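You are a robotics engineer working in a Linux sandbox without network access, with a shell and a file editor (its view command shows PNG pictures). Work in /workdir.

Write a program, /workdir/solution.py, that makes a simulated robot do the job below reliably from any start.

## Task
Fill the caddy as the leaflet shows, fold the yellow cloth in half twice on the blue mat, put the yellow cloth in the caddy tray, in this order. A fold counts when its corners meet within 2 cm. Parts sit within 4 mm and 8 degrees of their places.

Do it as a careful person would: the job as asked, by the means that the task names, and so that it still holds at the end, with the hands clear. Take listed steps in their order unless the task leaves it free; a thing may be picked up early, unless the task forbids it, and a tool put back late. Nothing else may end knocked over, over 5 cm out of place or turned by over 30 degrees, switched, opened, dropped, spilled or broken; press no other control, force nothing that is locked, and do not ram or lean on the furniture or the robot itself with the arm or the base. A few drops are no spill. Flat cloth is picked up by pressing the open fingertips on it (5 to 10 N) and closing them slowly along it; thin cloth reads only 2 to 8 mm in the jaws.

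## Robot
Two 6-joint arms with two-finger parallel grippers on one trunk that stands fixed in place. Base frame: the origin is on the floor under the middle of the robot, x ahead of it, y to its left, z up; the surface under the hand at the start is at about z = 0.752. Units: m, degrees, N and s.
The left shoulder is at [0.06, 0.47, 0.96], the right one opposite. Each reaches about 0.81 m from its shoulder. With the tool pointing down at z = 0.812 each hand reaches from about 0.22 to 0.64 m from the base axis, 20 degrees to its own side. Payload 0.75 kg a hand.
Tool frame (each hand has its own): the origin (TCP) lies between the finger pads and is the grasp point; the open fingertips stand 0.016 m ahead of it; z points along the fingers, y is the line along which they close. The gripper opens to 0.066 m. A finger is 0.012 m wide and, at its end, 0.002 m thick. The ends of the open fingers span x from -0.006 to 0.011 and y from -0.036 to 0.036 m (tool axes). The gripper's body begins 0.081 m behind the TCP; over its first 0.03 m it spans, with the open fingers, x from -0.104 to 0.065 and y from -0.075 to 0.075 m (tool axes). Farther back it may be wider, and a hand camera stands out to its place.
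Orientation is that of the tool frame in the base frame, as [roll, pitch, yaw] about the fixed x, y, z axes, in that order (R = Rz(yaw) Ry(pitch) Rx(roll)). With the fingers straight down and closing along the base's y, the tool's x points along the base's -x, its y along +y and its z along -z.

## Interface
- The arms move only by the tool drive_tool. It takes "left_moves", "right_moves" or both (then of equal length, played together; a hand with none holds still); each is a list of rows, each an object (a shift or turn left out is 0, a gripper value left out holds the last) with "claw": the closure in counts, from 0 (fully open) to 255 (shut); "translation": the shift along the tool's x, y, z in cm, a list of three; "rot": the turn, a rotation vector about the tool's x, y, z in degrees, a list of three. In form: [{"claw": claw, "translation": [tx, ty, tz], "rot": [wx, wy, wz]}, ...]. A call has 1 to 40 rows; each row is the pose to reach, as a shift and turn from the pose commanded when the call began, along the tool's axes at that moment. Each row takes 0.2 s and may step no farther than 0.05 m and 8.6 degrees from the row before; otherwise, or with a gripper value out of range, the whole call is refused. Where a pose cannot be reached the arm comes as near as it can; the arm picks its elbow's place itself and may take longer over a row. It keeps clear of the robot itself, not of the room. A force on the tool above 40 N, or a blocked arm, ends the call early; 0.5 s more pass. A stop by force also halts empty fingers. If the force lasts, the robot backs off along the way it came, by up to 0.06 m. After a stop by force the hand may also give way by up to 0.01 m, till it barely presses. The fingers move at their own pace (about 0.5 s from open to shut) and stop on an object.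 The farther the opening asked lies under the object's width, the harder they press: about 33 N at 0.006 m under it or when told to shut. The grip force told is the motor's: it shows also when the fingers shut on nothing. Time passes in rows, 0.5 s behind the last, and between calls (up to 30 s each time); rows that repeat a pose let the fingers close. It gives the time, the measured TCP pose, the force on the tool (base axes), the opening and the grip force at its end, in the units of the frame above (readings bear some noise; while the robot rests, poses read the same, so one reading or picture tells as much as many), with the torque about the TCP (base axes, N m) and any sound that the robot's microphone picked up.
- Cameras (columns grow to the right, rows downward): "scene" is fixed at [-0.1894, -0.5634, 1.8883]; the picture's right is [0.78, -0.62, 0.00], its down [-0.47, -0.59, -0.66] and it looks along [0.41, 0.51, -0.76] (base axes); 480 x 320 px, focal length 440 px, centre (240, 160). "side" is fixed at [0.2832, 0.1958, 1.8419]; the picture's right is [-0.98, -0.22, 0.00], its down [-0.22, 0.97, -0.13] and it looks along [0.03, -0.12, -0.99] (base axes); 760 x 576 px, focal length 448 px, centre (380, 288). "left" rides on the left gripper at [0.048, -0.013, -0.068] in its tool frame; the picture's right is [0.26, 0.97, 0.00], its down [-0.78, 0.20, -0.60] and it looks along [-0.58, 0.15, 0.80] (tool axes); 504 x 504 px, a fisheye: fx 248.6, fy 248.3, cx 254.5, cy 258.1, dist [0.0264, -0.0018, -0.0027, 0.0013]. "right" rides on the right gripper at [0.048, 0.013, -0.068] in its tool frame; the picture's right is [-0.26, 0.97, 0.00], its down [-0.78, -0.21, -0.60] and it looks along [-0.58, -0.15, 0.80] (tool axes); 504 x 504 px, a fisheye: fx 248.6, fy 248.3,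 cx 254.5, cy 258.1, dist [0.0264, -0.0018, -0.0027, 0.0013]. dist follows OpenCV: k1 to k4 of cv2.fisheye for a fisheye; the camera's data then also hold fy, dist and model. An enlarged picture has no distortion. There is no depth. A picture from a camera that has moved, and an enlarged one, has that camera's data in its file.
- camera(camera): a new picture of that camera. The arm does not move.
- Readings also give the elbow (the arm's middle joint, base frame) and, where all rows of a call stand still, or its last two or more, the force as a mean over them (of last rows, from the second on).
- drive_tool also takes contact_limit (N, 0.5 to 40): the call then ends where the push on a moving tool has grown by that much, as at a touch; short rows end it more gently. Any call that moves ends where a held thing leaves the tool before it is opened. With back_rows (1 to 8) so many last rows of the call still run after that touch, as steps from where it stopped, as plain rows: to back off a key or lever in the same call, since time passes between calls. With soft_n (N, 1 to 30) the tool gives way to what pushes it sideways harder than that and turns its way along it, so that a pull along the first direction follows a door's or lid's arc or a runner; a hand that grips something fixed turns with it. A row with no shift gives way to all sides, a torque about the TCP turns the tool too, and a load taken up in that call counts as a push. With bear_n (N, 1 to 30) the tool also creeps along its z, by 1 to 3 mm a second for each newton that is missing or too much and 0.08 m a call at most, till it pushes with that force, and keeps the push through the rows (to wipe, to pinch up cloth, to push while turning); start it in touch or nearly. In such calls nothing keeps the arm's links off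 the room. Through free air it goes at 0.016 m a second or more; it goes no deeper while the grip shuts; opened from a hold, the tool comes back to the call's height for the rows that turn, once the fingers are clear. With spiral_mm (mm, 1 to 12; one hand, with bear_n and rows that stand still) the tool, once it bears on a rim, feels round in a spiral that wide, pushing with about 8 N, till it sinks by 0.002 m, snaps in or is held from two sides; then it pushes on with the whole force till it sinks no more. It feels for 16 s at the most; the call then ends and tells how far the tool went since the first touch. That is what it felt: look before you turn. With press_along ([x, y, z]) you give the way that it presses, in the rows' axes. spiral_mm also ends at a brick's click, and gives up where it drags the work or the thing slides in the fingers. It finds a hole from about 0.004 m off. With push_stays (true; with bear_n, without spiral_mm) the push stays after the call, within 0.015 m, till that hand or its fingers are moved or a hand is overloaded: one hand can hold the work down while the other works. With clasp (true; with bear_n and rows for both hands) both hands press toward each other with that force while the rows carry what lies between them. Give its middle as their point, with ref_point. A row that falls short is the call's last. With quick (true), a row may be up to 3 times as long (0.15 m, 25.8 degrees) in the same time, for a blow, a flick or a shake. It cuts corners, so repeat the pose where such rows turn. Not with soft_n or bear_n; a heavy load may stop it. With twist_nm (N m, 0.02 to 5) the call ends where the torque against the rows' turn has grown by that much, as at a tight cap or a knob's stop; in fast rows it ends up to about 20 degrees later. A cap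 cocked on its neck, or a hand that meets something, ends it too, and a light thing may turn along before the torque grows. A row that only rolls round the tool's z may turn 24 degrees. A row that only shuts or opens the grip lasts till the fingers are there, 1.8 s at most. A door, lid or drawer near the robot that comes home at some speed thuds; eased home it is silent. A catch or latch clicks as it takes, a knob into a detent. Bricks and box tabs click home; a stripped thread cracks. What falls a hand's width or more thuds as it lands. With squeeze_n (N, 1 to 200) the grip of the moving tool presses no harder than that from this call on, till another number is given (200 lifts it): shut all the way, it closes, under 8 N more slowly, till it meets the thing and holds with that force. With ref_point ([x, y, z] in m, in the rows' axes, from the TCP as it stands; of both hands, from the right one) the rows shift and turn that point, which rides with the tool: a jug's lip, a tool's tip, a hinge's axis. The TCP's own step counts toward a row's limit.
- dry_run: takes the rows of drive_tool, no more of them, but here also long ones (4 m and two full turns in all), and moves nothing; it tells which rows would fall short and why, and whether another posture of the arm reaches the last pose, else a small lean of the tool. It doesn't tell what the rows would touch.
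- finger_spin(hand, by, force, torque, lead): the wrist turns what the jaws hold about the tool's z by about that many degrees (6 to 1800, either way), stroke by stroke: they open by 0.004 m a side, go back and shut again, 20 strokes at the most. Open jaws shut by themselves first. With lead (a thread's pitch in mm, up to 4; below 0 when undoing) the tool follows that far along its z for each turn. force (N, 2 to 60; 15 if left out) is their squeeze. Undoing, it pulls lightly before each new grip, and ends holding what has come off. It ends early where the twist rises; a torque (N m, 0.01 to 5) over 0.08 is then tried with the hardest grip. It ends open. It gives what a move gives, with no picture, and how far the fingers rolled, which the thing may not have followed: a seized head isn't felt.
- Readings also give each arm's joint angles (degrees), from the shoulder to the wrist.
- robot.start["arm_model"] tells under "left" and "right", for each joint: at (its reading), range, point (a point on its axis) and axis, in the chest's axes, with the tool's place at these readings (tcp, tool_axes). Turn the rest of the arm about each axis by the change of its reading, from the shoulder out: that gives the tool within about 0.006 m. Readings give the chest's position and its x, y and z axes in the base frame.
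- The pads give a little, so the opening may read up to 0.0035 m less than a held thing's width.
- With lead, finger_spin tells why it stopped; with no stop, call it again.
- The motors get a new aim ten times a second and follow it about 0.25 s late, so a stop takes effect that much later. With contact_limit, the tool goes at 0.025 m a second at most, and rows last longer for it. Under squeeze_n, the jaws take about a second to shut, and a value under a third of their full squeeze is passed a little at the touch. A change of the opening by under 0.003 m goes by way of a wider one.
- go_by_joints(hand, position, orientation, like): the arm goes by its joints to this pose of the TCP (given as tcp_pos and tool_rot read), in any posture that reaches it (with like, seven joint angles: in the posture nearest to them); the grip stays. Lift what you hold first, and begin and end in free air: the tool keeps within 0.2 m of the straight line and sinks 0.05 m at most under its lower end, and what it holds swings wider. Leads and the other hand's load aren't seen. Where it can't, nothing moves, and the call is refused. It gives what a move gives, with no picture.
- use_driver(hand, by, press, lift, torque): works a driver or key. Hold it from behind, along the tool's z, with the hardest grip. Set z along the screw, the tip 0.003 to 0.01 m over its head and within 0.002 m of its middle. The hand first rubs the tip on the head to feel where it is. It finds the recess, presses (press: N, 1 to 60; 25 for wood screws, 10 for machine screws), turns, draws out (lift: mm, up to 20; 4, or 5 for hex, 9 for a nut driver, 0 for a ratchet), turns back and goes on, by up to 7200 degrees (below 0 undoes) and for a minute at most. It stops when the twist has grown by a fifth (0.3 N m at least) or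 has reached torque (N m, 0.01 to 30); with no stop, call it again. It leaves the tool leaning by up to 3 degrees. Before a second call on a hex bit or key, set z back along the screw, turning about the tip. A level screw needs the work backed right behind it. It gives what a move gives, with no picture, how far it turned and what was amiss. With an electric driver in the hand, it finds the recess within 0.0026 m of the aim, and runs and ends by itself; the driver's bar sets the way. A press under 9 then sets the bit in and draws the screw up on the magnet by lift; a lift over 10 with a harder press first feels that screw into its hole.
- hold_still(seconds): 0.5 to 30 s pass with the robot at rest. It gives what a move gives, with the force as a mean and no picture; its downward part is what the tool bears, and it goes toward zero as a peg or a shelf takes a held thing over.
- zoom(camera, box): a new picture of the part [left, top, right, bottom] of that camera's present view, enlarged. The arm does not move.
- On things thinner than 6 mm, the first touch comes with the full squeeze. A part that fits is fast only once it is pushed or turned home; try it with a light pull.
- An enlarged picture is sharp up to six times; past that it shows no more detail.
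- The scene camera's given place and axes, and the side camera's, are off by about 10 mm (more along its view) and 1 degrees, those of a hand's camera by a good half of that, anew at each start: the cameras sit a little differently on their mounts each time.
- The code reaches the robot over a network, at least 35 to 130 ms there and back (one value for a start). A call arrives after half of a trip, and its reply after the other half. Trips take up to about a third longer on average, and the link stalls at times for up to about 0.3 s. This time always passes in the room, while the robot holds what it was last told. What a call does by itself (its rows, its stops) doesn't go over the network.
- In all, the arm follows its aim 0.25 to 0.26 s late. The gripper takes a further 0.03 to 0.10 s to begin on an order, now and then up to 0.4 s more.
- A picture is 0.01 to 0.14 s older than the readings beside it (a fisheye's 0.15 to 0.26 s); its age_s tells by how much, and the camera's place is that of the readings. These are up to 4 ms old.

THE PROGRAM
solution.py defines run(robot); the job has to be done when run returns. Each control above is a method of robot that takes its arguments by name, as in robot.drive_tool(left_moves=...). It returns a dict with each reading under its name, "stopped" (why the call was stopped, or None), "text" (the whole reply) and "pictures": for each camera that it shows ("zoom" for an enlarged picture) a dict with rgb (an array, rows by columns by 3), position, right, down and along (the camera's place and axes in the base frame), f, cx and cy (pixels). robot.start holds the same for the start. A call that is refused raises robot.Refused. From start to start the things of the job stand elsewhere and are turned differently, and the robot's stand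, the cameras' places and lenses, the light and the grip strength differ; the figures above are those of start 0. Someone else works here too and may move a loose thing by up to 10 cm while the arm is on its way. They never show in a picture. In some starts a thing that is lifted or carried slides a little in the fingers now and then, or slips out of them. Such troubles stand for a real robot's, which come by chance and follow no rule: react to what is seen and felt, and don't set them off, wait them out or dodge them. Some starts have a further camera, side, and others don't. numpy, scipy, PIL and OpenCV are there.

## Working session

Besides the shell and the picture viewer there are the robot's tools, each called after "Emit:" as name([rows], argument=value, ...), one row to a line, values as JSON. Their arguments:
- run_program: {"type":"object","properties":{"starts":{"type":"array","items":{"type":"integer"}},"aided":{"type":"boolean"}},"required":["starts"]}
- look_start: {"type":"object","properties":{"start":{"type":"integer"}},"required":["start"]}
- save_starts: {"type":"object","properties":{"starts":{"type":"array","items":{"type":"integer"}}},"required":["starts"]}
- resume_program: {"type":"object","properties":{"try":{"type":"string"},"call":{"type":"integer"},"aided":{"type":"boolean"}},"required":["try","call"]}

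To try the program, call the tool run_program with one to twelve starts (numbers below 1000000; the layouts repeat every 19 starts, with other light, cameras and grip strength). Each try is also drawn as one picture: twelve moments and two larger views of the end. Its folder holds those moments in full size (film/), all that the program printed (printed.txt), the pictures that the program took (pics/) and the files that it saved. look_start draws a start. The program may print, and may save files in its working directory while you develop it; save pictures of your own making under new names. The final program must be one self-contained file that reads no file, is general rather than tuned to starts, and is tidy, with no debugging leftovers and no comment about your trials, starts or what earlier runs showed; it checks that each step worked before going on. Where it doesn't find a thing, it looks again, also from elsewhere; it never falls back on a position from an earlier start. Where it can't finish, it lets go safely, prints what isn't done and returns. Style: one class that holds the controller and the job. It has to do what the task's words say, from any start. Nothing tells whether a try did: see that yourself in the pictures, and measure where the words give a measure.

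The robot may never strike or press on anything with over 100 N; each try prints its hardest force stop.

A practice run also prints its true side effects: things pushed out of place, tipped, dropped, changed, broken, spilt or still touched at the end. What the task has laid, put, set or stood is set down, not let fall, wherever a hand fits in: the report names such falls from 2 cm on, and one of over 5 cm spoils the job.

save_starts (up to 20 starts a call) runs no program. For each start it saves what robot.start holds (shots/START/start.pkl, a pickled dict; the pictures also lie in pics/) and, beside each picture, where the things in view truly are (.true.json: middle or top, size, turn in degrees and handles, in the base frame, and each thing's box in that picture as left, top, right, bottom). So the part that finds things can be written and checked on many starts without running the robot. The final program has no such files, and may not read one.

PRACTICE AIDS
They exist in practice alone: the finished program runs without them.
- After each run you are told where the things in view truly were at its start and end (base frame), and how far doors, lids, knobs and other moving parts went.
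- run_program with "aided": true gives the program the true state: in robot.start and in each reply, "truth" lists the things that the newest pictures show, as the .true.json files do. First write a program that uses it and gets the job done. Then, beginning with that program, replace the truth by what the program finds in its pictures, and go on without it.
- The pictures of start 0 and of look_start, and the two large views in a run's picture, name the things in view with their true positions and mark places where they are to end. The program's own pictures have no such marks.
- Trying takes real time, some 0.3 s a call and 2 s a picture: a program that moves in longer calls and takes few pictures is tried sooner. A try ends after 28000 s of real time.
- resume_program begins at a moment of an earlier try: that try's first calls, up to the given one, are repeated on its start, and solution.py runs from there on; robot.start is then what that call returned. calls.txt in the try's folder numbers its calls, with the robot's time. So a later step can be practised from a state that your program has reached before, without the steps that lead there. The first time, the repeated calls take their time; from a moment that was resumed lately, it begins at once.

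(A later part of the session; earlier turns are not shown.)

```bash
cd /workdir && cat src/f_cloth.py src/h_spread.py
```

```text
    # Handling cloth

    def tip(self, hand):
        position, axes = self.pose(hand)
        return position + TIP_AHEAD * axes[:, 2]

    def yaw(self, hand):
        return wrap(heading(self.pose(hand)[1][:, 1]) - 90)

    def leaned(self, hand, point, axes):
        """The tool pose with the fingertips at a point, leaning from some axes no more than the reach needs."""
        for tilt in np.radians(range(85)):
            tilted = rot(tilt * at(along(self.outward(hand, point) - 90), 0)) @ axes
            if np.linalg.norm(point - (WRIST_BEHIND + TIP_AHEAD) * tilted[:, 2] - self.shoulder(hand)) < WRIST_REACH + 0.008:
                return point - TIP_AHEAD * tilted[:, 2], tilted
        raise RuntimeError(f"the {hand} hand cannot reach {np.round(point, 3)}")

    def tip_pose(self, hand, point, yaw):
        return self.leaned(hand, point, frame(yaw))

    def within_reach(self, hand, pose):
        """A pose, drawn level towards the shoulder as far as the arm's length demands."""
        wrist = pose[0] - WRIST_BEHIND * pose[1][:, 2] - self.shoulder(hand)
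        excess = np.linalg.norm(wrist[:2]) - np.sqrt(0.592 ** 2 - wrist[2] ** 2)
        return pose[0] - at(unit(wrist[:2]) * max(excess, 0), 0), pose[1]

    def follow_apart(self, paths, **options):
        """Follow way points unless they would bring the hands together."""
        poses = self.spaced(paths, 0.02)
        count = len(next(iter(poses.values())))
        least = min(hands_apart(*map(self.pose, HANDS)) - 0.002, 0.003)
        if any(hands_apart(*both) < least for both in zip(*[poses.get(hand, [self.pose(hand)] * count) for hand in HANDS])):
            raise RuntimeError("the hands would meet")
        return self.follow(paths, **options)

    def travel(self, hand, pose, clear=0.895, **options):
        """Go to a pose by way of a height that is clear of what stands on the table."""
        position, axes = self.pose(hand)
        way = [self.within_reach(hand, (at(p, clear), r)) for p, r in ((position, axes), pose) if p[2] < clear - 0.005]
        if np.linalg.norm((position - pose[0])[:2]) < 0.04:
            way = []
        if not self.follow_apart({hand: way + [pose]}, **options):
            raise RuntimeError(f"the {hand} hand was held up")

    def look_at(self, hand, xy, height, yaw=None):
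        """A picture of a spot on the table from an open hand, its camera at some height."""
        yaw = self.outward(hand, xy) if yaw is None else yaw
        for tilt in range(0, 60, 2):
            axes = frame(yaw, tilt, self.outward(hand, xy))
            sight = axes @ SIGHT
            position = at(xy, MAT_TOP) - sight * height / -sight[2] - axes @ self.arm[hand].eye
            if np.linalg.norm(position - WRIST_BEHIND * axes[:, 2] - self.shoulder(hand)) < WRIST_REACH:
                break
        self.travel(hand, (position, axes), rest=2, gap=FULL_GAP)
        return self.look(hand)

    def holds(self, hand):
        return self.grip + 0.0006 < self.gap(hand) < 0.012

    def scoop_poses(self, hand, pin, inward, yaw, gaps, layers):
        """Tool poses at several openings with one fingertip on the cloth at a point and the other on the ground before it."""
        thickness, most = self.stack[layers]
        rolls = np.minimum(np.arctan2(thickness, gaps), np.radians(most))
        points, yaw = self.obstacles(None), yaw + wrap(heading(inward) + 90 - yaw, 180)
        toward = yaw + 180 * (abs(wrap(yaw - self.outward(hand, pin))) > 90)
        for tilt in range(25):
            poses = []
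            for gap, roll in zip(gaps, rolls):
                axes = rot(roll * at(along(heading(inward) - 90), 0)) @ frame(yaw, tilt, toward)
                poses.append((pin + gap / 2 * at(-inward * np.cos(roll), np.sin(roll)) - TIP_AHEAD * axes[:, 2], axes))
            if all(np.linalg.norm(pose[0] - WRIST_BEHIND * pose[1][:, 2] - self.shoulder(hand)) < WRIST_REACH + 0.007
                   and hand_distance(points, pose, gap) > 0.001 for pose, gap in zip(poses, gaps)):
                return poses
        return None

    def scoop(self, hand, rim, inward, yaw, inside=0.024, layers=1, force=7):
        """Pin the cloth with one fingertip and slide the other against its rim; tells if it is held."""
        gaps = np.maximum((inside + 0.01) * np.r_[np.linspace(1, 0, 9), 0, 0], self.grip)
        for slant in (0, 15, -15, 30, -30, 40, -40):
            way = along(heading(inward) + slant)
            poses = self.scoop_poses(hand, at(rim + (inward + way) / 2 * inside, ground(rim, self.caddy)), way, yaw, gaps, layers)
            if poses:
                break
        else:
            return False
        above = raised(poses[0], 0.025)
        self.travel(hand, above, gap=gaps[0], rest=1)
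        self.settle({hand: above}, 0.002)
        way = [raised(poses[0], height) for height in (0.018, 0.011, 0.007, 0.004, 0.001, 0.001)]
        self.drive({hand: self.joint_path(hand, way + [raised(pose, 0.001) for pose in poses])},
                   np.r_[np.full(6, gaps[0]), gaps], np.r_[0, 0, 0, 0, force / 2, force + 0.3 * (np.arange(12) % 2)])
        self.follow({hand: [raised(self.pose(hand), 0.015)]}, pace=0.008, gap=self.grip, rest=1)
        return self.holds(hand)

    def carry(self, ways, **options):
        """Take the fingertips that hold the cloth through way points, each a position and a yaw."""
        self.carry_poses({hand: [self.tip_pose(hand, np.asarray(point, float), yaw) for point, yaw in way]
                          for hand, way in ways.items()}, **options)

    def carry_poses(self, paths, **options):
        if not self.follow_apart(paths, **options) or not all(self.holds(hand) for hand in paths):
            raise RuntimeError("the cloth slipped or caught")

    def release(self, sweeps, gap=0.028, rise=0.002):
        """Open some hands, sweep each level by some way, which wipes the cloth's tab flat, and lift them."""
        self.jaws(sweeps, gap, 2)
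        self.follow({hand: [self.leaned(hand, self.tip(hand) + at(share * sweep * np.ones(2), height), self.pose(hand)[1])
                            for share, height in ((0.3, rise), (1, rise), (1, 0.06))] for hand, sweep in sweeps.items()}, pace=0.015)

    def pat(self, hand, corner, inward, layers):
        """Stroke a corner of the folded cloth down with the fingertips and press it flat."""
        yaw = self.outward(hand, corner)
        yaw, top = yaw + wrap(heading(inward) + 90 - yaw, 180), ground(corner, self.caddy) + 0.002 * layers
        way = [self.tip_pose(hand, at(corner + inside * inward, top + height), yaw) for inside, height in (
            (0.034, 0.03), (0.034, 0.016), (0.028, 0.009), (0.02, 0.005), (0.013, 0.003), (0.011, 0), (0.011, 0), (0.011, 0))]
        self.travel(hand, way[0], gap=0.01, rest=1)
        self.drive({hand: self.joint_path(hand, way[1:])}, pushes=[0, 0, 0, 0, 2, 4, 4])
        self.follow({hand: [raised(self.pose(hand), 0.04)]}, pace=0.015)

    def put_cloth_down(self):
        """Let go of the cloth, laying it on the mat if it is in the air, and take the hands back."""
        for hand in sorted(HANDS, key=self.holds):
            if self.holds(hand):
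                point = self.tip(hand)
                if not self.holds(HANDS[hand == "left"]) and (point[2] > 0.8 or point[1] < -MAT_HALF):
                    high = max(point[2], 0.95)
                    self.follow({hand: [self.tip_pose(hand, spot, self.yaw(hand)) for spot in (
                        at(point, high), np.array([-0.1, 0, high]), np.array([-0.05, 0.02, 0.785]))]})
                    self.cloth_at = np.array([-0.05, 0.02])
                self.release({hand: 0})
            self.park(hand)

    # Spreading the cloth

    def find_cloth(self, height=0.38):
        """A picture of the whole cloth from above, and its outline."""
        for spot in (self.cloth_at, (-0.02, 0.12), (0.02, 0.3), (-0.03, -0.25), (-0.1, 0.05)):
            self.cloth_at = np.array(spot)
            for _ in range(3):
                hand = HANDS[int(self.cloth_at[1] < -0.04)]
                self.make_room(hand)
                picture = self.look_at(hand, self.cloth_at, height, 0)
                rim = cloth_outline(picture)
                if not len(rim):
                    break
                self.cloth_at, before = (rim.min(0) + rim.max(0)) / 2, self.cloth_at
                if np.linalg.norm(self.cloth_at - before) < 0.07:
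                    return picture, rim
        raise RuntimeError("the yellow cloth was not found")

    def take_tip(self, hand, xy, away, yaw=None, beside=0.0):
        """Look closely at a tip of the cloth that points some way and scoop it up, or the edge beside it; gives the tip, or None."""
        yaw = self.outward(hand, xy) if yaw is None else yaw
        for inside in (0.024, 0.028, 0.032):
            picture = self.look_at(hand, xy, 0.17, yaw)
            if np.linalg.norm(cloth_outline(picture) - xy, axis=1).min(initial=1) > 0.04:
                xy = tip_near(picture, xy, away, 0.15).xy
                picture = self.look_at(hand, xy, 0.17, yaw)
            tip = tip_near(picture, xy, away, 0.045)
            xy = tip.xy
            if beside:
                tip = tip_near(picture, xy - beside * away, along(heading(away) - 80), 0.8 * beside)
            if self.scoop(hand, tip.xy, tip.inward, yaw, inside):
                tip.tab = inside - 0.008
                return tip
        return None

    def draw_out(self, xy, away, goal):
        """Draw a tip of the cloth low over the table to a goal with the left hand, which pulls the edges behind it straight."""
        self.make_room("left")
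        if not self.take_tip("left", xy, away, -60):
            raise RuntimeError("a tip of the cloth could not be taken")
        start, end = self.tip("left"), at(goal, MAT_TOP + 0.01)
        inward = 55 if goal[1] < 0.05 else -30
        self.carry({"left": [(start + share * (end - start) + height * UP, inward - 90) for share, height in (
            (0.15, 0.045), (0.8, 0.045), (1, 0))]}, pace=0.025, rest=1)
        self.release({"left": -0.015 * along(inward)})
        self.cloth_at = goal + 0.2 * along(inward)

    def near_right(self):
        """A place on the mat where both hands can take a corner."""
        return self.shoulder("right")[:2] + [0.275, 0.49]

    def take_any_tip(self, picture, rim, attempt):
        """Take the cloth into the left hand by a tip that is sharp and near, another one at each attempt."""
        tips = []
        for away in along(np.arange(0, 360, 30)).T:
            tip = tip_near(picture, rim[np.argmax(rim @ away)], away, 0.01)
            reach = self.reach("left", tip.xy)
            if reach < 0.63 and all(np.linalg.norm(tip.xy - other[1]) > 0.03 for other in tips):
                tips.append((tip.angle / 180 + 15 * max(reach - 0.55, 0), tip.xy, -tip.inward))
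        tips.sort(key=lambda tip: tip[0])
        return any(self.take_tip("left", *tips[(attempt + k) % len(tips)][1:]) for k in range(min(len(tips), 2)))

    def fetch(self, picture, rim, attempt):
        """Pinch the cloth where it lies with the nearer hand and lay it on the near side of the mat."""
        spots = rim.mean(0) + disc(0.12, 0.015)
        spots = spots[on_cloth(picture, spots[:, None] + disc(0.025, 0.0125)).all(1)]
        hand = HANDS[int(rim[:, 1].mean() < 0)]
        self.make_room(hand)
        for xy in sorted(spots, key=lambda spot: self.reach(hand, spot))[attempt % 3::3][:6]:
            yaw = self.outward(hand, xy)
            if self.scoop(hand, xy - 0.015 * along(yaw + 90), along(yaw + 90), yaw, 0.035):
                self.carry({hand: [(at(xy, 1.12), yaw), ((-0.08, -0.08, 1.12), yaw), ((-0.08, 0, 0.9), yaw),
                                   ((-0.08, 0.08, 0.79), yaw)]})
                self.cloth_at = np.array([-0.08, 0.02])
                return self.release({hand: 0})

    def span(self):
        return np.linalg.norm(self.tip("left") - self.tip("right"))

    @staticmethod
    def pair(y, span, *stations):
        """Way points for both hands side by side; a station is their x, their z and how far they are turned inward."""
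        return {hand: [((x, y + SIDE[hand] * span / 2, z), -SIDE[hand] * turn) for x, z, turn in stations] for hand in HANDS}

    def hanging_length(self):
        """How far the cloth hangs down from the left hand, as the right one sees it."""
        self.move("right", np.array([-0.17, -0.36, 0.92]), frame(70, 20), rest=2, gap=FULL_GAP)
        picture, top = self.snap("right"), self.tip("left")
        parts = blobs(cloth_mask(picture["image"]), 200)
        if not parts:
            raise RuntimeError("the cloth does not hang from the left hand")
        way = rays(picture, outline(parts[0])[0])
        reach = way[:, :2] @ (top - picture["eye"])[:2] / (way[:, :2] ** 2).sum(1)
        return np.clip(top[2] - (picture["eye"][2] + reach * way[:, 2]).min(), 0.15, 0.4)

    def stretch(self, y, most):
        """Lift the cloth with both hands and part them to a span, or until it is taut; gives their span."""
        lifted = {hand: [(self.tip(hand) + 0.08 * UP, -SIDE[hand] * 90 if self.span() > 0.25 else self.yaw(hand))] for hand in HANDS}
        for span in np.maximum(most - np.array([0.045, 0.02, 0]), LEAST_SPAN):
            ways = self.pair(y, span, (-0.12, 1.07, 90))
            self.carry({hand: lifted.pop(hand, []) + way for hand, way in ways.items()}, rest=1)
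            if span - self.span() > 0.012:
                return max(self.span() - 0.005, LEAST_SPAN)
        return span

    def trail(self, y, span, drop, end):
        """Draw the cloth that hangs from both hands onto the mat, away from the robot."""
        x, z = -0.2, MAT_TOP + drop
        self.cloth_at = np.array([-0.05, y])
        self.carry(self.pair(y, span, (x, 1.07, 90), (x, z + 0.008, 90)), rest=2)
        self.carry(self.pair(y, span, (x + 0.07, z - 0.03, 90), (x + 0.16, z - 0.1, 90), (end, 0.84, 90)), pace=0.025, rest=1)

    def lay_down(self, y, span):
        """Lower the held edge behind the part that lies on the mat, and let go of it."""
        self.carry(self.pair(y, span, (0.02, 0.775, 90)))
        self.release(dict.fromkeys(HANDS, 0))

    def spread(self, picture, rim, attempt):
        """Take the cloth hand over hand by its lowest corners; gives the places of two neighbouring ones, or None."""
        self.make_room("left")
        if not self.take_any_tip(picture, rim, attempt):
            return self.fetch(picture, rim, attempt)
        start, way = self.shoulder("right")[:2] + [0.29, 0.37], along(72)
        self.carry({"left": [(self.tip("left") + 0.25 * UP, -30), (at(start, 1.2), -30)]}, rest=1)
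        drop = self.hanging_length()
        self.cloth_at = start + 0.2 * way
        self.carry({"left": [(at(start + ahead * way, MAT_TOP + height), -30) for ahead, height in (
            (0, drop + 0.012), (0.09, drop - 0.03), (0.19, drop - 0.1), (drop + 0.04, 0.03))]}, pace=0.025)
        if drop < 0.28:
            return self.release({"left": 0})
        # Held by two opposite corners, the cloth would hang with the other two on top of each other.
        by_corner = drop > 0.37
        xy = tip_near(self.look_at("right", start + 0.07 * way, 0.27), start, -way, 0.25).xy
        if not self.take_tip("right", xy, -way, beside=0.055 * by_corner):
            raise RuntimeError("the cloth's lowest corner could not be taken")
        span = drop - 0.025 - 0.035 * by_corner
        y = max(FOLD_Y, span / 2 - 0.115)
        span = self.stretch(y, span)
        self.trail(y, span, 0.24, 0.06)
        self.lay_down(y, span)
        rim = self.find_cloth()[1]
        goal = self.near_right() if by_corner else np.array([-0.15, 0.13])
        self.draw_out(rim[np.argmin(rim[:, 0])], along(180), goal)
        rim = self.find_cloth()[1]
        return [rim[np.argmax(rim @ along(way))] for way in ((105, -135) if by_corner else (150, -100))]
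```

```bash
cd /workdir && cat src/i_fold.py dev/e29.py dev/cl4.py dev/dbg.py dev/build.sh
```

```text
    # Folding the cloth

    def near_ends(self, picture, rim, attempt):
        """The places of two tips on the cloth's near side, one for each hand, after bringing them within reach; or None."""
        ends = [rim[np.argmax(rim @ along(way))] for way in (150, -150)]
        if self.poor_rounds < 2 and self.reach("right", ends[1]) > 0.62 and self.reach("left", ends[1]) < 0.6:
            self.draw_out(ends[1], along(-125), self.near_right())
            picture, rim = self.find_cloth()
            ends = [rim[np.argmax(rim @ along(way))] for way in (150, -150)]
        if self.poor_rounds < 2 and ends[0][1] - ends[1][1] > 0.12 and max(map(self.reach, HANDS, ends)) < 0.62:
            return ends
        self.poor_rounds = 0
        return self.spread(picture, rim, attempt)

    def take_ends(self, ends):
        """Take one tip of the cloth into each hand, the left one making room for the right; gives the tips as they lay."""
        left = self.take_tip("left", ends[0], along(140), -135)
        apart = self.tip("left")[:2] - ends[1]
        if left and np.linalg.norm(apart) < 0.235:
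            self.carry({"left": [(at(ends[1] + 0.245 * unit(apart), 0.81), -140)]}, pace=0.02, rest=1)
        right = left and self.take_tip("right", ends[1], along(-140), 135)
        if not right:
            raise RuntimeError("a corner of the cloth could not be taken")
        return left, right

    def fold_once(self, ends):
        """Draw the cloth out flat by two tips and, if all four corners are flat, fold it; tells if it came to that."""
        self.poor_rounds += 1
        held = self.take_ends(ends)
        span = self.stretch(FOLD_Y, CORNER_SPAN)
        self.trail(FOLD_Y, span, 0.28, 0.1)
        self.carry(self.pair(FOLD_Y, span, (0.055, 0.857, 100), (0.01, 0.862, 110)), pace=0.02, rest=2)
        tips = [tip_near(self.look(hand), np.array([-0.14, FOLD_Y + SIDE[hand] * CLOTH_SIDE / 2]), along(135 * SIDE[hand]), 0.2)
                for hand in HANDS]
        self.trailing = held, tips
        astray = max(flaw(tips), *(abs(tip.xy[0] + 0.145) / 0.035 for tip in tips))
        if astray < 1.8:
            self.poor_rounds, self.good_rounds = 0, self.good_rounds + 1
        if max(flaw(held), astray) > min(0.8 + 0.15 * self.good_rounds, 2):
            self.lay_down(FOLD_Y, span)
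            return False
        self.lay_on(held, tips)
        return True

    def lay_on(self, held, tips):
        """Lay the two held corners on the two that lie on the mat."""
        turn = heading(tips[0].xy - tips[1].xy) - 90
        inward = {hand: along(turn - 45 * SIDE[hand]) for hand in HANDS}
        goals = {hand: (at(tip.xy + corner.tab * inward[hand], MAT_TOP + 0.008), turn - 135 * SIDE[hand])
                 for hand, corner, tip in zip(HANDS, held, tips)}
        self.carry({hand: [(goal + at(back * along(turn), height), yaw + SIDE[hand] * short) for back, height, short in (
            (0.07, 0.08, 10), (0.025, 0.04, 0), (0, 0, 0))] for hand, (goal, yaw) in goals.items()}, pace=0.018, rest=1)
        self.settle({hand: self.tip_pose(hand, *goal) for hand, goal in goals.items()}, 0.0015)
        self.release({hand: -self.fold_sweep * way for hand, way in inward.items()}, 0.022, -0.002)
        self.cloth_at = (tips[0].xy + tips[1].xy) / 2 + CLOTH_SIDE / 4 * along(turn)

    def folded(self, picture, rim, folds):
        """The cloth's four corners if it lies as a neat rectangle of the size that some folds give, else None."""
        corners = four_corners(rim)
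        sides = np.linalg.norm(corners - np.roll(corners, -1, 0), axis=1)
        self.measured = sides, misshape(rim, corners)
        if np.abs(sides - CLOTH_SIDE / np.tile([folds, 2], 2)).max() < 0.03 and misshape(rim, corners) < 0.025:
            return corners
        return None

    def side_ends(self, hand, ends):
        """A close picture of the hand's own side of the folded cloth, and that side's near and far end."""
        yaw, picture = heading(ends[1] - ends[0]), self.look_at(hand, ends.mean(0), 0.2, 0)
        return picture, np.array([tip_near(picture, xy, along(yaw + SIDE[hand] * turn), 0.06).xy for xy, turn in zip(ends, (135, 45))])

    def take_side(self, ends, layers, way):
        """Scoop up all layers on the right side of the folded cloth, some way from its near end; gives the side's heading and the tab."""
        self.make_room("right")
        for inside in (0.032, 0.036):
            picture, ends = self.side_ends("right", ends)
            yaw = heading(ends[1] - ends[0])
            spot, out = ends[0] + way * along(yaw), along(yaw - 90)
            rim = (cloth_outline(picture) - spot) @ np.array([along(yaw), out]).T
            spot = spot + out * rim[(np.abs(rim) < [0.008, 0.03]).all(1), 1].max(initial=-0.01)
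            if self.scoop("right", spot, -out, yaw, inside, layers):
                return yaw, inside - 0.008
        raise RuntimeError("the folded cloth could not be taken")

    def fold_again(self, corners):
        """Draw the strip by its right end till the left one is within reach, and lay the one end on the other."""
        first, tab = self.take_side(corners[1:3], 2, self.fold_way)
        start, yaw = self.tip("right"), self.yaw("right")
        pull = np.array([0, max(self.shoulder("right")[1] + 0.52, -0.012) - corners[0, 1]])
        self.carry({"right": [(start + at(0.15 * pull, 0.04), yaw), (start + at(pull + [0, 0.046], 0.085), yaw)]}, pace=0.02, rest=1)
        ends = self.side_ends("left", corners[[0, 3]] + pull)[1]
        self.park("left")
        last = heading(ends[1] - ends[0])
        end, onward = at(ends[0] + (self.fold_way - 0.003) * along(last) + tab * along(last - 90), MAT_TOP + 0.012), along(last + 90)
        self.carry({"right": [(end + at(ahead * onward, height), yaw + last - first) for ahead, height in (
            (-0.125, 0.105), (-0.072, 0.095), (self.over - 0.024, 0.055), (self.over - 0.007, 0.025), (0, 0))]}, pace=0.02, rest=1)
        self.settle({"right": self.tip_pose("right", end, yaw + last - first)}, 0.002, 2)
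        self.release({"right": (tab + 0.016) * onward}, 0.024, 0)
        self.cloth_at = ends.mean(0) - CLOTH_SIDE / 4 * onward

    def tray(self):
        """The middle of the tray's floor and the caddy's heading."""
        origin, axes = self.caddy
        return origin[:2] + axes[:2, :2] @ TRAY_MIDDLE, heading(axes[:, 0])

    def stow(self, corners):
        """Take the folded cloth by its closed side and draw it over the tray's rim onto its floor."""
        first, tab = self.take_side(corners[1:3], 4, CLOTH_SIDE / 4)
        start, axes, (middle, last) = self.tip("right"), self.pose("right")[1], self.tray()
        way = [(at(start[:2] + 0.005 * along(first - 90), self.stow_z - 0.015), axes)]
        way += [(at(middle + ahead * along(last - 90), z), rot(UP * np.radians(last - first)) @ axes) for ahead, z in (
            (-0.125, self.stow_z), (-0.06, self.stow_z), (0, 0.795), (0.07 - tab, 0.78), (0.08 - tab, 0.768))]
        self.carry_poses({"right": [self.leaned("right", *step) for step in way]}, pace=0.015, rest=1)
        self.release({"right": (tab + 0.008) * along(last - 90)}, 0.024, 0.007)
        self.cloth_at = middle

    def fold_and_stow(self):
        """Work on the cloth step by step, each chosen by a new look at it, until it lies folded twice in the tray."""
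        folds = self.poor_rounds = self.good_rounds = 0
        for attempt in range(self.attempts):
            try:
                picture, rim = self.find_cloth(0.3 if folds else 0.38)
                corners = self.folded(picture, rim, folds) if folds else None
                if corners is None:
                    folds, ends = 0, self.near_ends(picture, rim, attempt)
                    folds = int(bool(ends) and self.fold_once(ends))
                elif folds == 1:
                    self.fold_again(corners)
                    folds = 2
                elif np.linalg.norm(corners.mean(0) - self.tray()[0]) > 0.03:
                    self.stow(corners)
                else:
                    return
            except (RuntimeError, self.robot.Refused) as trouble:
                print(trouble)
                self.put_cloth_down()
        raise RuntimeError("the cloth does not lie folded twice in the tray")

import re
def print(*a): say('ERR',*[str(x)[:200] for x in a])
CaddyJob.grip=0.0;CaddyJob.stack={1:(0.0027,3),2:(0.0054,13),4:(0.009,20)};CaddyJob.fold_sweep=0;CaddyJob.fold_way=0.056;CaddyJob.attempts=14;CaddyJob.over=0;CaddyJob.stow_z=0.81
traced('scoop',lambda j,r,h,xy,u,*a:(r,mm(xy).round().tolist(),round(heading(u)),'tilt',int(np.degrees(np.arccos(-j.pose(h)[1][2,2]))),j.gap(h),j.now[h+'_gripper_force']))
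traced('stretch',lambda j,r,*a:(int(mm(r)),int(mm(j.span()))));traced('hanging_length',lambda j,r,*a:int(mm(r)))
traced('fold_once',lambda j,r,*a:(r,[(mm(t.xy).round().astype(int).tolist(),int(t.angle)) for t in j.trailing[1]],'held',[int(t.angle) for t in j.trailing[0]],[round(float(flaw(t)),1) for t in j.trailing]))
traced('folded',lambda j,r,*a:(r is not None,mm(j.measured[0]).round().tolist(),float(mm(j.measured[1]))))
traced('side_ends',lambda j,r,*a:mm(r[1]).round().tolist())
traced('fetch')
def after(name):
    base=getattr(Dbg,name)
    def f(j,*a,**k):
        r=base(j,*a,**k);cl(j,tag=name);return r
    setattr(Dbg,name,f)
for n in('draw_out','spread','fold_once','fold_again','stow','put_cloth_down'): after(n)
def peek(j,tag,P=None):
    P=j.tip('right')-[0,0,0.015] if P is None else P
    spot=np.array([-0.13,0.25,0.835]);pose=(spot,frame(heading(np.array([-0.09,-0.08])-spot[:2])))
    if np.linalg.norm(j.pose('left')[0]-spot)>0.02: j.travel('left',pose,gap=FULL_GAP,rest=2)
    j.close_up('left',P,0.11);j.snap('right');say('%6.1f peek %s -> 0 p%d'%(j.now['time_s'],tag,len(j.pics)-2));cl(j,tag='_'+tag)
_ca=Dbg.carry_poses
def ca(j,ways,**k):
    w=ways.get('right',[])
    if len(ways)>1 or len(w)<5: return _ca(j,ways,**k)
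    peek(j,'a')
    for t,part in zip('bcd',(w[:3],w[3:4],w[4:])):
        _ca(j,{'right':part},**k);peek(j,t)
Dbg.carry_poses=ca
_fo=Dbg.folded
def fo(j,p,rim,folds):
    r=_fo(j,p,rim,folds);h=p['camera'];C=four_corners(rim);j.close_up(h,at(rim.mean(0),MAT_TOP),0.2/folds+0.01)
    if r is None: return r
    if folds==1:
        for k,hand in enumerate(HANDS): j.pat(hand,C[k],along(-45*SIDE[hand]),2);j.park(hand)
    else:
        hand=HANDS[int(C[0,1]<-0.1)];j.make_room(hand);j.pat(hand,C[0],along(-45),4);j.look_at(hand,C[0]+[0.02,-0.02],0.2,0);j.close_up(hand,at(C[0]+[0.02,-0.02],MAT_TOP),0.06)
    cl(j,tag='pat');return r
Dbg.folded=fo
def variants(j):
    m=re.search(r'start(\d+)',os.getcwd());n=int(m.group(1)) if m else int(abs(j.fixed['scene']['position'][0])*1e4)
    j.grip=0.0005;j.fold_sweep=[0,0.03][n%2];j.fold_way=[0.048,0.06][n//2%2];j.over=[0,0.012][n//4%2];j.stow_z=[0.8,0.815][(n+n//2)%2]
    say('VARIANT',n,os.getcwd(),j.fold_sweep,j.fold_way,j.over,j.stow_z)
def experiment(j):
    if not j.placed:
        j.get_ready();j.fill_caddy();j.park(*HANDS);j.checkpoint('filled');j.dump();os.rename('log.pkl','items.pkl');del j.pics[:]
    variants(j);cl(j,tag='start');j.fold_and_stow();j.park(*HANDS);cl(j,tag='end')
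_fc=Dbg.find_cloth
def fc(j,*a):
    j.t0=getattr(j,'t0',j.now['time_s'])
    if j.now['time_s']-j.t0>450 and not (a and a[0]<0.35): raise TimeoutError
    return _fc(j,*a)
Dbg.find_cloth=fc
def cl(j,c=(0.0,0.06),half=0.28,tag='',keep=False):
    j.top(c,half)
    if not keep: j.pics.pop()
    if not j.truth: return
    c=j.truth['yellow cloth'];C=np.array(c['own_corners'])-j.origin();D=np.linalg.norm(C[:,None]-C,axis=-1)
    say('  cloth',tag,mm(C).round().astype(int).tolist(),'d',mm(D[np.triu_indices(4,1)]).round().astype(int).tolist(),c['lies_open'],c['top_z']);return C


import pickle, os, time, traceback
np.set_printoptions(precision=4, suppress=True, linewidth=200)
OUT = open('out.txt', 'w')
def say(*a): OUT.write(' '.join(map(str, a)) + '\n'); OUT.flush()
def mm(v): return np.round(np.asarray(v) * 1000, 1)
class Dbg(CaddyJob):
    n = 0; pics = []; truth = None
    def snap(self, camera, box=None):
        p = super().snap(camera, box)
        p['q'] = self.arm[camera].q.copy() if camera in HANDS else None
        p['n'] = len(self.pics); p['t'] = self.now['time_s']; self.pics.append(p)
        return p
    def take(self, reply):
        super().take(reply)
        if reply.get('truth'): self.truth = {**(self.truth or {}), **{t['name']: t for t in reply['truth']}}
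        if reply.get('stopped'): say('   stopped', reply['time_s'], reply['stopped'][:90])
    def drive(self, paths, *a, **o):
        ok = super().drive(paths, *a, **o)
        for h, P in paths.items():
            miss = np.linalg.norm(self.true_pose(h, P[-1])[0] - self.pose(h)[0])
            if ok and miss > 0.03: say('   MISS', h, mm(miss), self.now['text'][:160].replace('\n', ' '))
        return ok
    def learn_pose(self, p):
        a = self.pose(p['camera']); super().learn_pose(p); b = self.pose(p['camera'])
        if p['edge_fit'] < 0.8 or np.linalg.norm(b[0] - a[0]) > 0.003: say('   look', p['n'], p['camera'], 'fit %.2f sur %.1f' % (p['edge_fit'], p.get('surprise', 0)), 'd', mm(b[0] - a[0]), np.degrees(turn_of(b[1] @ a[1].T)).round(2))
    def origin(self): return at(self.truth['blue mat']['top'], 0)
    def show(self, h, tag=''):
        r = self.now; say(tag, 't', r['time_s'], h, mm(self.pose(h)[0]), 'F', r[h + '_force'], 'gap', r[h + '_finger_gap'], r[h + '_gripper_force'])
    def top(self, c=(0, 0), half=0.27, cam='side', z=0.76):
        cam = cam if cam in self.fixed else 'scene'; p = self.fixed[cam]; P = at(c, z); P = self.to_mat[0].T @ (P - self.to_mat[1])
        d = P - p['position']; z = d @ p['along']; u = p['f'] * (d @ p['right']) / z + p['cx']; v = p['f'] * (d @ p['down']) / z + p['cy']; k = p['f'] * half / z
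        H, W = p['rgb'].shape[:2]
        return self.snap(cam, [max(0, u - k), max(0, v - k), min(W, u + k), min(H, v + k)])
    def checkpoint(self, name):
        self.take(self.robot.hold_still(seconds=0.5))
        d = {k: v for k, v in self.__dict__.items() if k not in ('robot', 'now')}
        d.pop('last_fit', 0); pickle.dump(d, open(f'ck_{name}.pkl', 'wb')); say('CHECKPOINT', name, self.now['time_s'])
    @classmethod
    def begin(cls, robot, ck=None):
        if robot.start['time_s'] > 0:
            import glob
            for f in sorted(glob.glob('/workdir/runs/*/out.txt')):
                for l in open(f):
                    w = l.split()
                    if w[:1] == ['CHECKPOINT'] and abs(float(w[2]) - robot.start['time_s']) < 0.051:
                        g = os.path.dirname(f) + f'/ck_{w[1]}.pkl'; d = pickle.load(open(g, 'rb')); k = cls.__new__(cls); k.__dict__.update(d)
                        if all(np.abs(d['arm'][h].q - np.radians(robot.start[h + '_joint angles'])[JOINTS]).max() < 0.01 for h in HANDS): ck = g
            say('FROM', ck)
        if ck is None:
            j = cls(robot); j.fixed = {k: v for k, v in robot.start['pictures'].items() if k not in HANDS}; return j
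        j = cls.__new__(cls); j.__dict__.update(pickle.load(open(ck, 'rb'))); j.robot = robot; j.take(robot.start)
        j.placed = [i for i in ITEMS if i.name in [o.name for o in j.placed]]
        for h in HANDS:
            if not hasattr(j.arm[h], 'view'): j.arm[h].view = dict(rgb=np.zeros((504, 504, 3), np.uint8), f=248.6, fy=248.3, cx=254.5, cy=258.1, dist=[0.0264, -0.0018, -0.0027, 0.0013], model='fisheye')
        return j
    def dump(self):
        pickle.dump(dict(pics=[{k: v for k, v in p.items() if k not in ('image', 'labels', 'known')} for p in self.pics], arm=self.arm, to_mat=self.to_mat, truth=self.truth), open('log.pkl', 'wb'))
def run(robot):
    j = None
    try: j = Dbg.begin(robot, globals().get('CK')); experiment(j)
    except Exception: say(traceback.format_exc()[-1800:])
    try: j.dump()
    except Exception: say(traceback.format_exc()[-600:])
NAMES=dict(zip([i.name for i in ITEMS],['screen mist bottle','dusting brush','swab box','lens pen','dropper bottle']))
def traced(name,fmt=None):
    base=getattr(CaddyJob,name)
    def f(self,*a,**k):
        r=base(self,*a,**k);say('%6.1f'%self.now['time_s'],name,*[getattr(x,'name',x) for x in a if isinstance(x,(str,SimpleNamespace))],'->',fmt(self,r,*a) if fmt else r,'p%d'%(len(self.pics)-1));return r
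    setattr(Dbg,name,f)
def true_of(j,item):
    t=(j.truth or {}).get(NAMES[item.name]);return None if t is None else np.array(t['centre'])-j.origin()
def f_grasp(j,r,h,item):
    if r is None: return 'LOST gap %.4f'%j.gap(h)
    p=r;pose=p['known'][0][1];sc=j.last_fit[1][0] if j.last_fit[0] is p else -1;p['fit']=(item.name,pose);t=true_of(j,item)
    return 'sc %.2f gap %.1f foot %s tilt %s'%(sc,j.gap(h)*1000,mm(j.grasp[0]),np.degrees(j.grasp[1][:2,2]).round(1))+('' if t is None else ' err %s T%s'%(mm(pose[0]+pose[1][:,2]*item.height/2-t),j.truth[NAMES[item.name]]['tilt']))
Dbg.last_fit=(None,)
traced('in_socket');traced('next_step',lambda j,r,it:(r[0],r[1] and mm(r[1][0]).round().tolist(),'from',mm(j.seen[it.name][0]).round().tolist(),'up' if is_upright(j.seen[it.name]) else 'LYING'))
traced('enter_socket',lambda j,r,it:r is not None)
traced('check_grasp',f_grasp)
traced('pick',lambda j,r,h,it,g:(r,mm(j.pose(h)[0]).round().tolist(),round(heading(j.pose(h)[1][:,1])-90),mm(j.grasp[0]).tolist() if r else None,j.gap(h)))
for n in('survey',): traced(n)
traced('insert',lambda j,r,it:(r,round(float(getattr(j,'caddy_score',0)),2),mm(j.socket(it)[0]).tolist()))
traced('locate_caddy',lambda j,r:(mm(j.caddy[0]).tolist(),round(heading(j.caddy[1][:,0]),2)))
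traced('let_go',lambda j,r,h,it:mm(compose(j.at_release,j.grasp)[0]).tolist() if j.grasp else None)
_lg=Dbg.let_go
def lg(j,h,*a): j.at_release=j.pose(h);return _lg(j,h,*a)
Dbg.let_go=lg
#!/bin/bash
# usage: build.sh experiment.py ...
cd /workdir; cat $(ls src/*.py | grep -v z_run) dev/dbg.py "$@" > solution.py; mkdir -p /tmp/chk; cd /tmp/chk; python3 -c "import runpy;runpy.run_path('/workdir/solution.py');print('LOAD OK')"
python3 /workdir/dev/lint.py
```

```bash
cd /workdir && cat src/g_items.py
```

```text
    # Finding the caddy and the items

    def close_up(self, hand, point, half):
        """An enlarged picture of what lies within some distance of a point."""
        picture = dict(self.arm[hand].view, camera=hand)
        self.place_eye(picture, *self.pose(hand))
        size = min(picture["f"] * np.arctan2(half, np.linalg.norm(point - picture["eye"])), 190)
        middle = np.clip(project(picture, point), size, picture["rgb"].shape[0] - size)
        return self.snap(hand, np.r_[middle - size, middle + size])

    def make_room(self, hand):
        """Take the other hand back to its own side."""
        other = HANDS[hand == "left"]
        if np.linalg.norm(self.pose(other)[0] - self.park_pose(other)[0]) > 0.03:
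            self.park(other)

    def socket(self, item):
        origin, axes = self.caddy
        return at(origin[:2] + axes[:2, :2] @ item.socket, SOCKET_FLOOR), axes

    def locate_caddy(self):
        self.make_room("right")
        for x, y, yaw in ((-0.03, -0.27, 40), (-0.05, -0.33, 0), (-0.03, -0.22, 70), (-0.08, -0.4, 20), (-0.06, -0.15, 40)):
            picture = self.look_at("right", np.array([x, y]), 0.38, yaw)
            score, pose = find_caddy(picture)
            if self.caddy is not None:
                guesses = [turned(self.caddy, yaw) for yaw in range(-9, 10, 3)]
                score, pose = max((score, pose), fit_caddy(picture, guesses, 0.024), key=lambda one: one[0])
            if score > 0.5 - 0.03 * len(self.placed):
                self.caddy = pose
                return picture
        raise RuntimeError("the caddy was not found")

    def in_socket(self, picture, item):
        """Whether a picture shows an item standing at the bottom of its socket."""
        socket = self.socket(item)
        shifts = np.concatenate([level_shifts(0.003, 0.0015) + height * UP for height in np.arange(-0.002, 0.032, 0.002)])
        score, pose = match(picture, item, socket, shifts, BAR_TOP, 0.002, 0.3)
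        return score > 0.3 and match(picture, item, socket, level_shifts(0.003, 0.001), BAR_TOP, 0.002, 0.3)[0] > 0.85 * score

    def note_items(self, picture, least=0.55):
        """Note where a picture shows the loose items; gives the names of those that it shows."""
        found = {item.name: find_item(picture, item, self.caddy) for item in ITEMS if item not in self.placed}
        found = {name: pose for name, (score, pose) in found.items() if score > least}
        self.seen.update(found)
        return set(found)

    def survey(self, wanted, near=None):
        """Look over the table, first near a place and then from more sides, until the wanted items have been seen."""
        views = [("left", -0.08, 0.27, -60), ("left", -0.05, 0.12, 0), ("left", -0.02, 0.33, 10), ("left", -0.12, 0.36, -100),
                 ("right", -0.05, -0.1, 40), ("right", -0.03, -0.3, 0), ("right", -0.1, -0.4, 70), ("right", 0.08, -0.3, 90)]
        if near is not None:
            views.sort(key=lambda view: np.linalg.norm(view[1:3] - near[:2]))
        missing = {item.name for item in wanted}
        for least in (0.55, 0.38):
            for hand, x, y, yaw in views:
                self.make_room(hand)
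                picture = self.look_at(hand, np.array([x, y]), 0.38, yaw)
                missing -= self.note_items(picture, least)
                if hand == "left" and y > 0.2:
                    self.heap = np.pad(cloth_outline(picture, 0.765)[::4], ((0, 0), (0, 1)), constant_values=0.79)
                if not missing:
                    return
        raise RuntimeError(f"the {min(missing)} was not found")

    def obstacles(self, item, caddy=True):
        """Points on all that stands on the table, but for one item."""
        things = [(other, self.socket(other) if other in self.placed else self.seen.get(other.name))
                  for other in ITEMS if other is not item] + [(CADDY, self.caddy)] * caddy
        return np.concatenate([np.ones((1, 3))] + [pose[0] + shape.edges[::5, :3] @ pose[1].T
                                                   for shape, pose in things if pose is not None])

    # Planning how to hold an item

    def reaches(self, hand, pose, reach=0.59):
        if np.linalg.norm(pose[0] - WRIST_BEHIND * pose[1][:, 2] - self.shoulder(hand)) > reach:
            return False
        try:
            q = self.posture(hand, *pose)
        except RuntimeError:
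            return False
        return q[4] > 0.2 and abs(q[5]) < 2.6

    def best_hold(self, hand, item, pose, grasp, gap, lift=0.05):
        """The tool's pose that holds an item at a place with the most room round the hand, and that room."""
        points, options = self.obstacles(item), [(-1, None, -1)]
        for turn in np.arange(0, 360 if is_upright(pose) else 1, 90 if item.square else 15):
            hold = compose(turned(pose, turn), inverse(grasp))
            twist = abs(wrap(heading(hold[1][:, 1]) - 90 - self.outward(hand, pose[0])))
            if twist < 135 and self.reaches(hand, hold) and self.reaches(hand, raised(hold, lift), 0.595):
                room = hand_distance(points, hold, gap)
                options.append((min(room, 0.014) - 2.5e-5 * twist, hold, room))
        return max(options, key=lambda option: option[0])[1:]

    def grasp_of(self, item, tilt):
        """An item's pose in the tool's axes. A steep tilt is for one that lies, so the fingertips stay off the table."""
        axes, lean = frame(0, tilt), np.radians(90 - abs(tilt))
        back = TIP_AHEAD - (item.width / 2 - 0.002 - 0.006 * np.sin(lean)) / np.cos(lean) if abs(tilt) > 45 else 0
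        return inverse((min(item.grip, 0.05 if abs(tilt) == 90 else 1) * UP - back * axes[:, 2], axes))

    def plan_grasp(self, hand, item, goal):
        """How a hand can take an item so as to leave it at a goal: the tool's pose, its opening and the grasp."""
        pose = self.seen[item.name]
        tilts = range(0, 25, 3) if is_upright(pose) else (55, -50) if is_upright(goal) else (-90, 90)
        for least, spare in ((0.005, 0.022), (0.003, 0.014), (0.0005, 0.009)):
            for tilt in tilts:
                grasp, gap = self.grasp_of(item, tilt), 2 * item.radius + spare
                first, last = ((p[0], p[1] * [-1, -1, 1]) if tilt > 45 and not is_upright(p) else p for p in (pose, goal))
                hold, room = self.best_hold(hand, item, first, grasp, gap, 0.07)
                if room > least and self.best_hold(hand, item, last, grasp, item.width + 0.008)[1] > least:
                    return hold, gap, grasp
        return None

    def free_spot(self, item, hands=HANDS):
        """A free place on the mat within easy reach of some hands."""
        spots = disc(0.22, 0.01)
        spots = spots[np.abs(spots).max(1) < MAT_HALF - 0.035]
        room = np.linalg.norm(spots[:, None] - np.r_[self.obstacles(item), self.heap][:, :2], axis=-1).min(1)
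        far = np.max([np.linalg.norm(spots - self.shoulder(hand)[:2], axis=1) for hand in hands], 0)
        wide = 0.07 if is_upright(self.seen.get(item.name, self.caddy)) else 0.11
        return spots[np.argmin(far + 5 * np.maximum(wide - room, 0))]

    def next_step(self, item):
        """The hand that is to move an item next, and where to."""
        pose, yaw = self.seen[item.name], heading(self.caddy[1][:, 0])
        relay = standing(self.free_spot(item), yaw, MAT_TOP)
        nearest = sorted(HANDS, key=lambda hand: np.linalg.norm(pose[0] - self.shoulder(hand)))
        steps = [("right", self.socket(item))] * bool(is_upright(pose)) + [(hand, relay) for hand in nearest]
        if not is_upright(pose):
            steps += [(hand, lying(item, relay[0], self.outward(hand, relay[0]) + turn, MAT_TOP, 0.05))
                      for hand in nearest for turn in (95, -95)]
        for hand, goal in steps:
            if self.plan_grasp(hand, item, goal):
                return hand, goal
        return None, None

    # Moving items

    def aim_at(self, hand, item, goal):
        """Go over an item and look at it closely, following it if it has been moved; tells if it is there."""
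        for _ in range(3):
            pose, plan = self.seen[item.name], self.plan_grasp(hand, item, goal)
            if plan is None:
                return False
            middle = pose[0] + 0.55 * item.height * pose[1][:, 2]
            if is_upright(pose):
                self.travel(hand, raised(plan[0], item.height - item.grip + TIP_AHEAD + 0.012), gap=plan[1], rest=2)
                picture = self.look(hand)
            else:
                picture = self.look_at(hand, middle[:2], 0.22)
            self.note_items(picture)
            if np.linalg.norm(self.seen[item.name][0] - pose[0]) < 0.006:
                score, pose = fit_resting(self.close_up(hand, middle, 0.06), item, [self.seen[item.name]])
                self.seen[item.name] = pose
                if score < 0.36:
                    del self.seen[item.name]
                return score >= 0.36
        return False

    def pick(self, hand, item, goal):
        """Take an item; tells if it is held."""
        self.make_room(hand)
        plan = self.aim_at(hand, item, goal) and self.plan_grasp(hand, item, goal)
        if not plan:
            return False
        hold, gap, self.grasp = plan
        pose = self.seen.pop(item.name)
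        above = raised(hold, item.height - item.grip + TIP_AHEAD + 0.008 if is_upright(pose) else 0.04)
        self.travel(hand, above, gap=gap, rest=1)
        self.settle({hand: above}, 0.002)
        self.follow({hand: [hold]}, pace=0.015, rest=1)
        self.settle({hand: hold}, tries=2)
        self.jaws([hand], 0, rows=5)
        self.jaws([hand], 0, rows=2)
        if abs(self.gap(hand) - item.width) > 0.006:
            self.let_go(hand, item)
            return False
        self.grasp = compose(inverse(self.pose(hand)), pose)[0] * [1, 0, 1], self.grasp[1]
        return True

    def let_go(self, hand, item):
        """Open the fingers and lift them clear of an item."""
        self.jaws([hand], max(2 * item.radius + 0.008, self.gap(hand) + 0.004), rows=4)
        position, axes = self.pose(hand)
        height = item.height - item.grip + TIP_AHEAD + 0.012
        for back in (0, 0.02, 0.04):
            end = position + height * UP - at(back * along(self.outward(hand, position)), 0), axes
            if self.reaches(hand, end, 0.597):
                break
        self.follow({hand: [(position + height * 0.7 * UP, axes), end]}, pace=0.015, rest=1)

    def check_grasp(self, hand, item):
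        """Measure how an item sits in the fingers; gives the picture, or None if the item is gone."""
        if self.gap(hand) < 0.005:
            return None
        foot, axes = compose(self.pose(hand), self.grasp)
        picture = self.close_up(hand, foot + 0.5 * item.grip * axes[:, 2], 0.06)
        if self.grasp[1][0, 2] < 0.6:
            self.last_fit = picture, fit_held(picture, item, self.grasp)
            self.grasp = self.last_fit[1][1]
        picture["known"] = [(item, compose(picture["tool"], self.grasp))] + [(other, self.socket(other)) for other in self.placed]
        return picture

    def carried_room(self, item, pose, points):
        """The room round the hand and the item in it, which may slide some way down."""
        foot, axes = compose(pose, self.grasp)
        spine = foot + np.linspace(0, item.height, 5)[:, None] * axes[:, 2]
        high = points[points[:, 2] > spine[:, 2].min() - 0.03]
        beside = np.linalg.norm(high[:, None, :2] - spine[:, :2], axis=-1).min(initial=1) - item.radius * (1.4 if item.square else 1)
        return min(beside, hand_distance(points, pose, item.width))

    def bring(self, hand, item, end):
        """Carry the held item to a pose of the tool, low over the table and round what stands there."""
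        start, points = self.pose(hand), np.r_[self.obstacles(item, caddy=False), self.heap]
        low = start[0][2] + 0.018 + 0.02 * (ground(start[0], self.caddy) == SOCKET_FLOOR)
        bends = (start[0] + end[0])[:2] / 2 + disc(0.27, 0.03)
        bends = bends[(bends[:, 0] > min(start[0][0], -0.17)) & (bends[:, 0] < 0.15) & (bends[:, 1] < max(start[0][1], 0.4))]
        lengths = sum(np.linalg.norm(bends - pose[0][:2], axis=1) ** 1.05 for pose in (start, end))
        for z in (max(low, end[0][2]), start[0][2] + 0.15):
            first, last = (at(start[0], z), start[1]), (at(end[0], z), end[1])
            least = min(0.015, *(self.carried_room(item, pose, points) - 0.0015 for pose in (first, last)))
            for bend in bends[np.argsort(lengths)[:120]]:
                way = [first, (at(bend, z), start[1]), last]
                if all(self.reaches(hand, pose, 0.597) for pose in way) and all(
                        self.carried_room(item, pose, points) > least
                        for pose in self.spaced({hand: way}, 0.012)[hand] if pose[0][2] > z - 0.002):
                    return self.follow({hand: way + [end]}, pace=0.025, rest=2)
        return self.follow({hand: [raised(start, 0.02), end]}, pace=0.02, rest=2)

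    def hold_for(self, hand, item, goal):
        """The tool's pose that stands the held item upright at a goal, with the hand's present heading."""
        yaw = heading(compose(self.pose(hand), self.grasp)[1][:, 0])
        yaw -= wrap(yaw - heading(goal[1][:, 0]), 90) * item.square
        return compose(standing(goal[0], yaw, goal[0][2]), inverse(self.grasp))

    def put_down(self, hand, item, goal):
        """Set the held item down on the mat."""
        if not is_upright(goal) and compose(self.pose(hand), self.grasp)[1][2, 0] < 0:
            goal = goal[0], goal[1] * [-1, -1, 1]
        hold = self.best_hold(hand, item, goal, self.grasp, item.width + 0.008, 0.02)[0]
        if hold is None:
            raise RuntimeError(f"the {item.name} cannot be set down")
        if not is_upright(compose(self.pose(hand), self.grasp)):
            self.follow({hand: [raised(self.pose(hand), 0.06)]}, pace=0.02)
        self.bring(hand, item, raised(hold, 0.018 + 0.02 * (abs(self.grasp[1][0, 2]) > 0.6)))
        if is_upright(goal) and self.check_grasp(hand, item):
            hold = self.hold_for(hand, item, goal)
        if self.gap(hand) < 0.005:
            return
        self.follow({hand: [raised(hold, 0.005)]}, pace=0.008, rest=1)
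        self.settle({hand: raised(hold, 0.005)}, 0.002, 2)
        self.drive({hand: self.joint_path(hand, [raised(hold, height) for height in (0.003, 0.001, 0, 0, 0)])},
                   pushes=[0, 0, 0.5, 1, 1])
        self.seen[item.name] = goal
        self.let_go(hand, item)

    def enter_socket(self, item):
        """Carry the item in the right hand over the tray to its socket and start it in; gives the tool's final pose."""
        hand, depth = "right", BAR_TOP - SOCKET_FLOOR
        hold = self.best_hold(hand, item, self.socket(item), self.grasp, item.width + 0.008)[0]
        if hold is None:
            return None
        self.bring(hand, item, (hold[0] + (depth + 0.011) * UP - 0.07 * self.caddy[1][:, 0], hold[1]))
        for nudge in [None, 0, 0] + [0.0018 * along(yaw) for yaw in (0, 120, 240, 60, 180, 300)]:
            if np.ndim(nudge) == 0:
                picture = self.check_grasp(hand, item)
                if picture is None:
                    return None
                score, pose = fit_caddy(picture, [self.caddy], 0.006, 0.08)
                self.caddy_score = score
                if score < 0.35:
                    return None
                self.caddy = pose
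            hold = self.hold_for(hand, item, self.socket(item))
            if not self.reaches(hand, raised(hold, depth + 0.008), 0.598) or hand_distance(self.obstacles(item), hold, item.width) < 0:
                return None
            if nudge is None:
                self.follow({hand: [(at(self.pose(hand)[0], hold[0][2] + depth + 0.009), hold[1]), raised(hold, depth + 0.008)]}, pace=0.02, rest=2)
                continue
            aim = hold[0] + at(nudge * np.ones(2), 0), hold[1]
            self.follow({hand: [raised(aim, depth + 0.004)]}, pace=0.008, rest=1)
            self.settle({hand: raised(aim, depth + 0.003)}, 0.0008)
            self.follow({hand: [raised(aim, depth - 0.008)]}, pace=0.003, rest=2)
            if self.pose(hand)[0][2] - hold[0][2] < depth - 0.004:
                return hold
            self.follow({hand: [raised(aim, depth + 0.004)]}, pace=0.008, rest=2)
        return None

    def insert(self, item):
        """Set the item in the right hand into its socket, or else back on the mat, and look at the outcome."""
        hand, hold = "right", self.enter_socket(item)
        if hold is not None:
            self.follow({hand: [hold]}, pace=0.006, rest=1)
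            self.drive({hand: self.joint_path(hand, [hold] * 3)}, pushes=[1, 2, 2])
            self.let_go(hand, item)
            if self.in_socket(self.close_up(hand, self.socket(item)[0] + 0.6 * item.height * UP, 0.06), item):
                return True
        elif self.gap(hand) > 0.005:
            self.put_down(hand, item, standing(self.free_spot(item), heading(self.caddy[1][:, 0]), MAT_TOP))
        return self.in_socket(self.locate_caddy(), item)

    def fill_caddy(self):
        """Bring the items into their sockets in the leaflet's order; the left hand passes them on by way of the mat."""
        self.locate_caddy()
        self.survey(ITEMS)
        for item in ITEMS:
            hand = "left"
            for _ in range(12):
                if item.name not in self.seen:
                    self.survey([item], self.pose(hand)[0])
                hand, goal = self.next_step(item)
                if hand is None:
                    del self.seen[item.name]
                    hand = "left"
                elif not self.pick(hand, item, goal):
                    continue
                elif goal[0][2] != SOCKET_FLOOR:
                    self.put_down(hand, item, goal)
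                elif self.insert(item):
                    self.placed.append(item)
                    break
            else:
                raise RuntimeError(f"the {item.name} is not in its socket")
```

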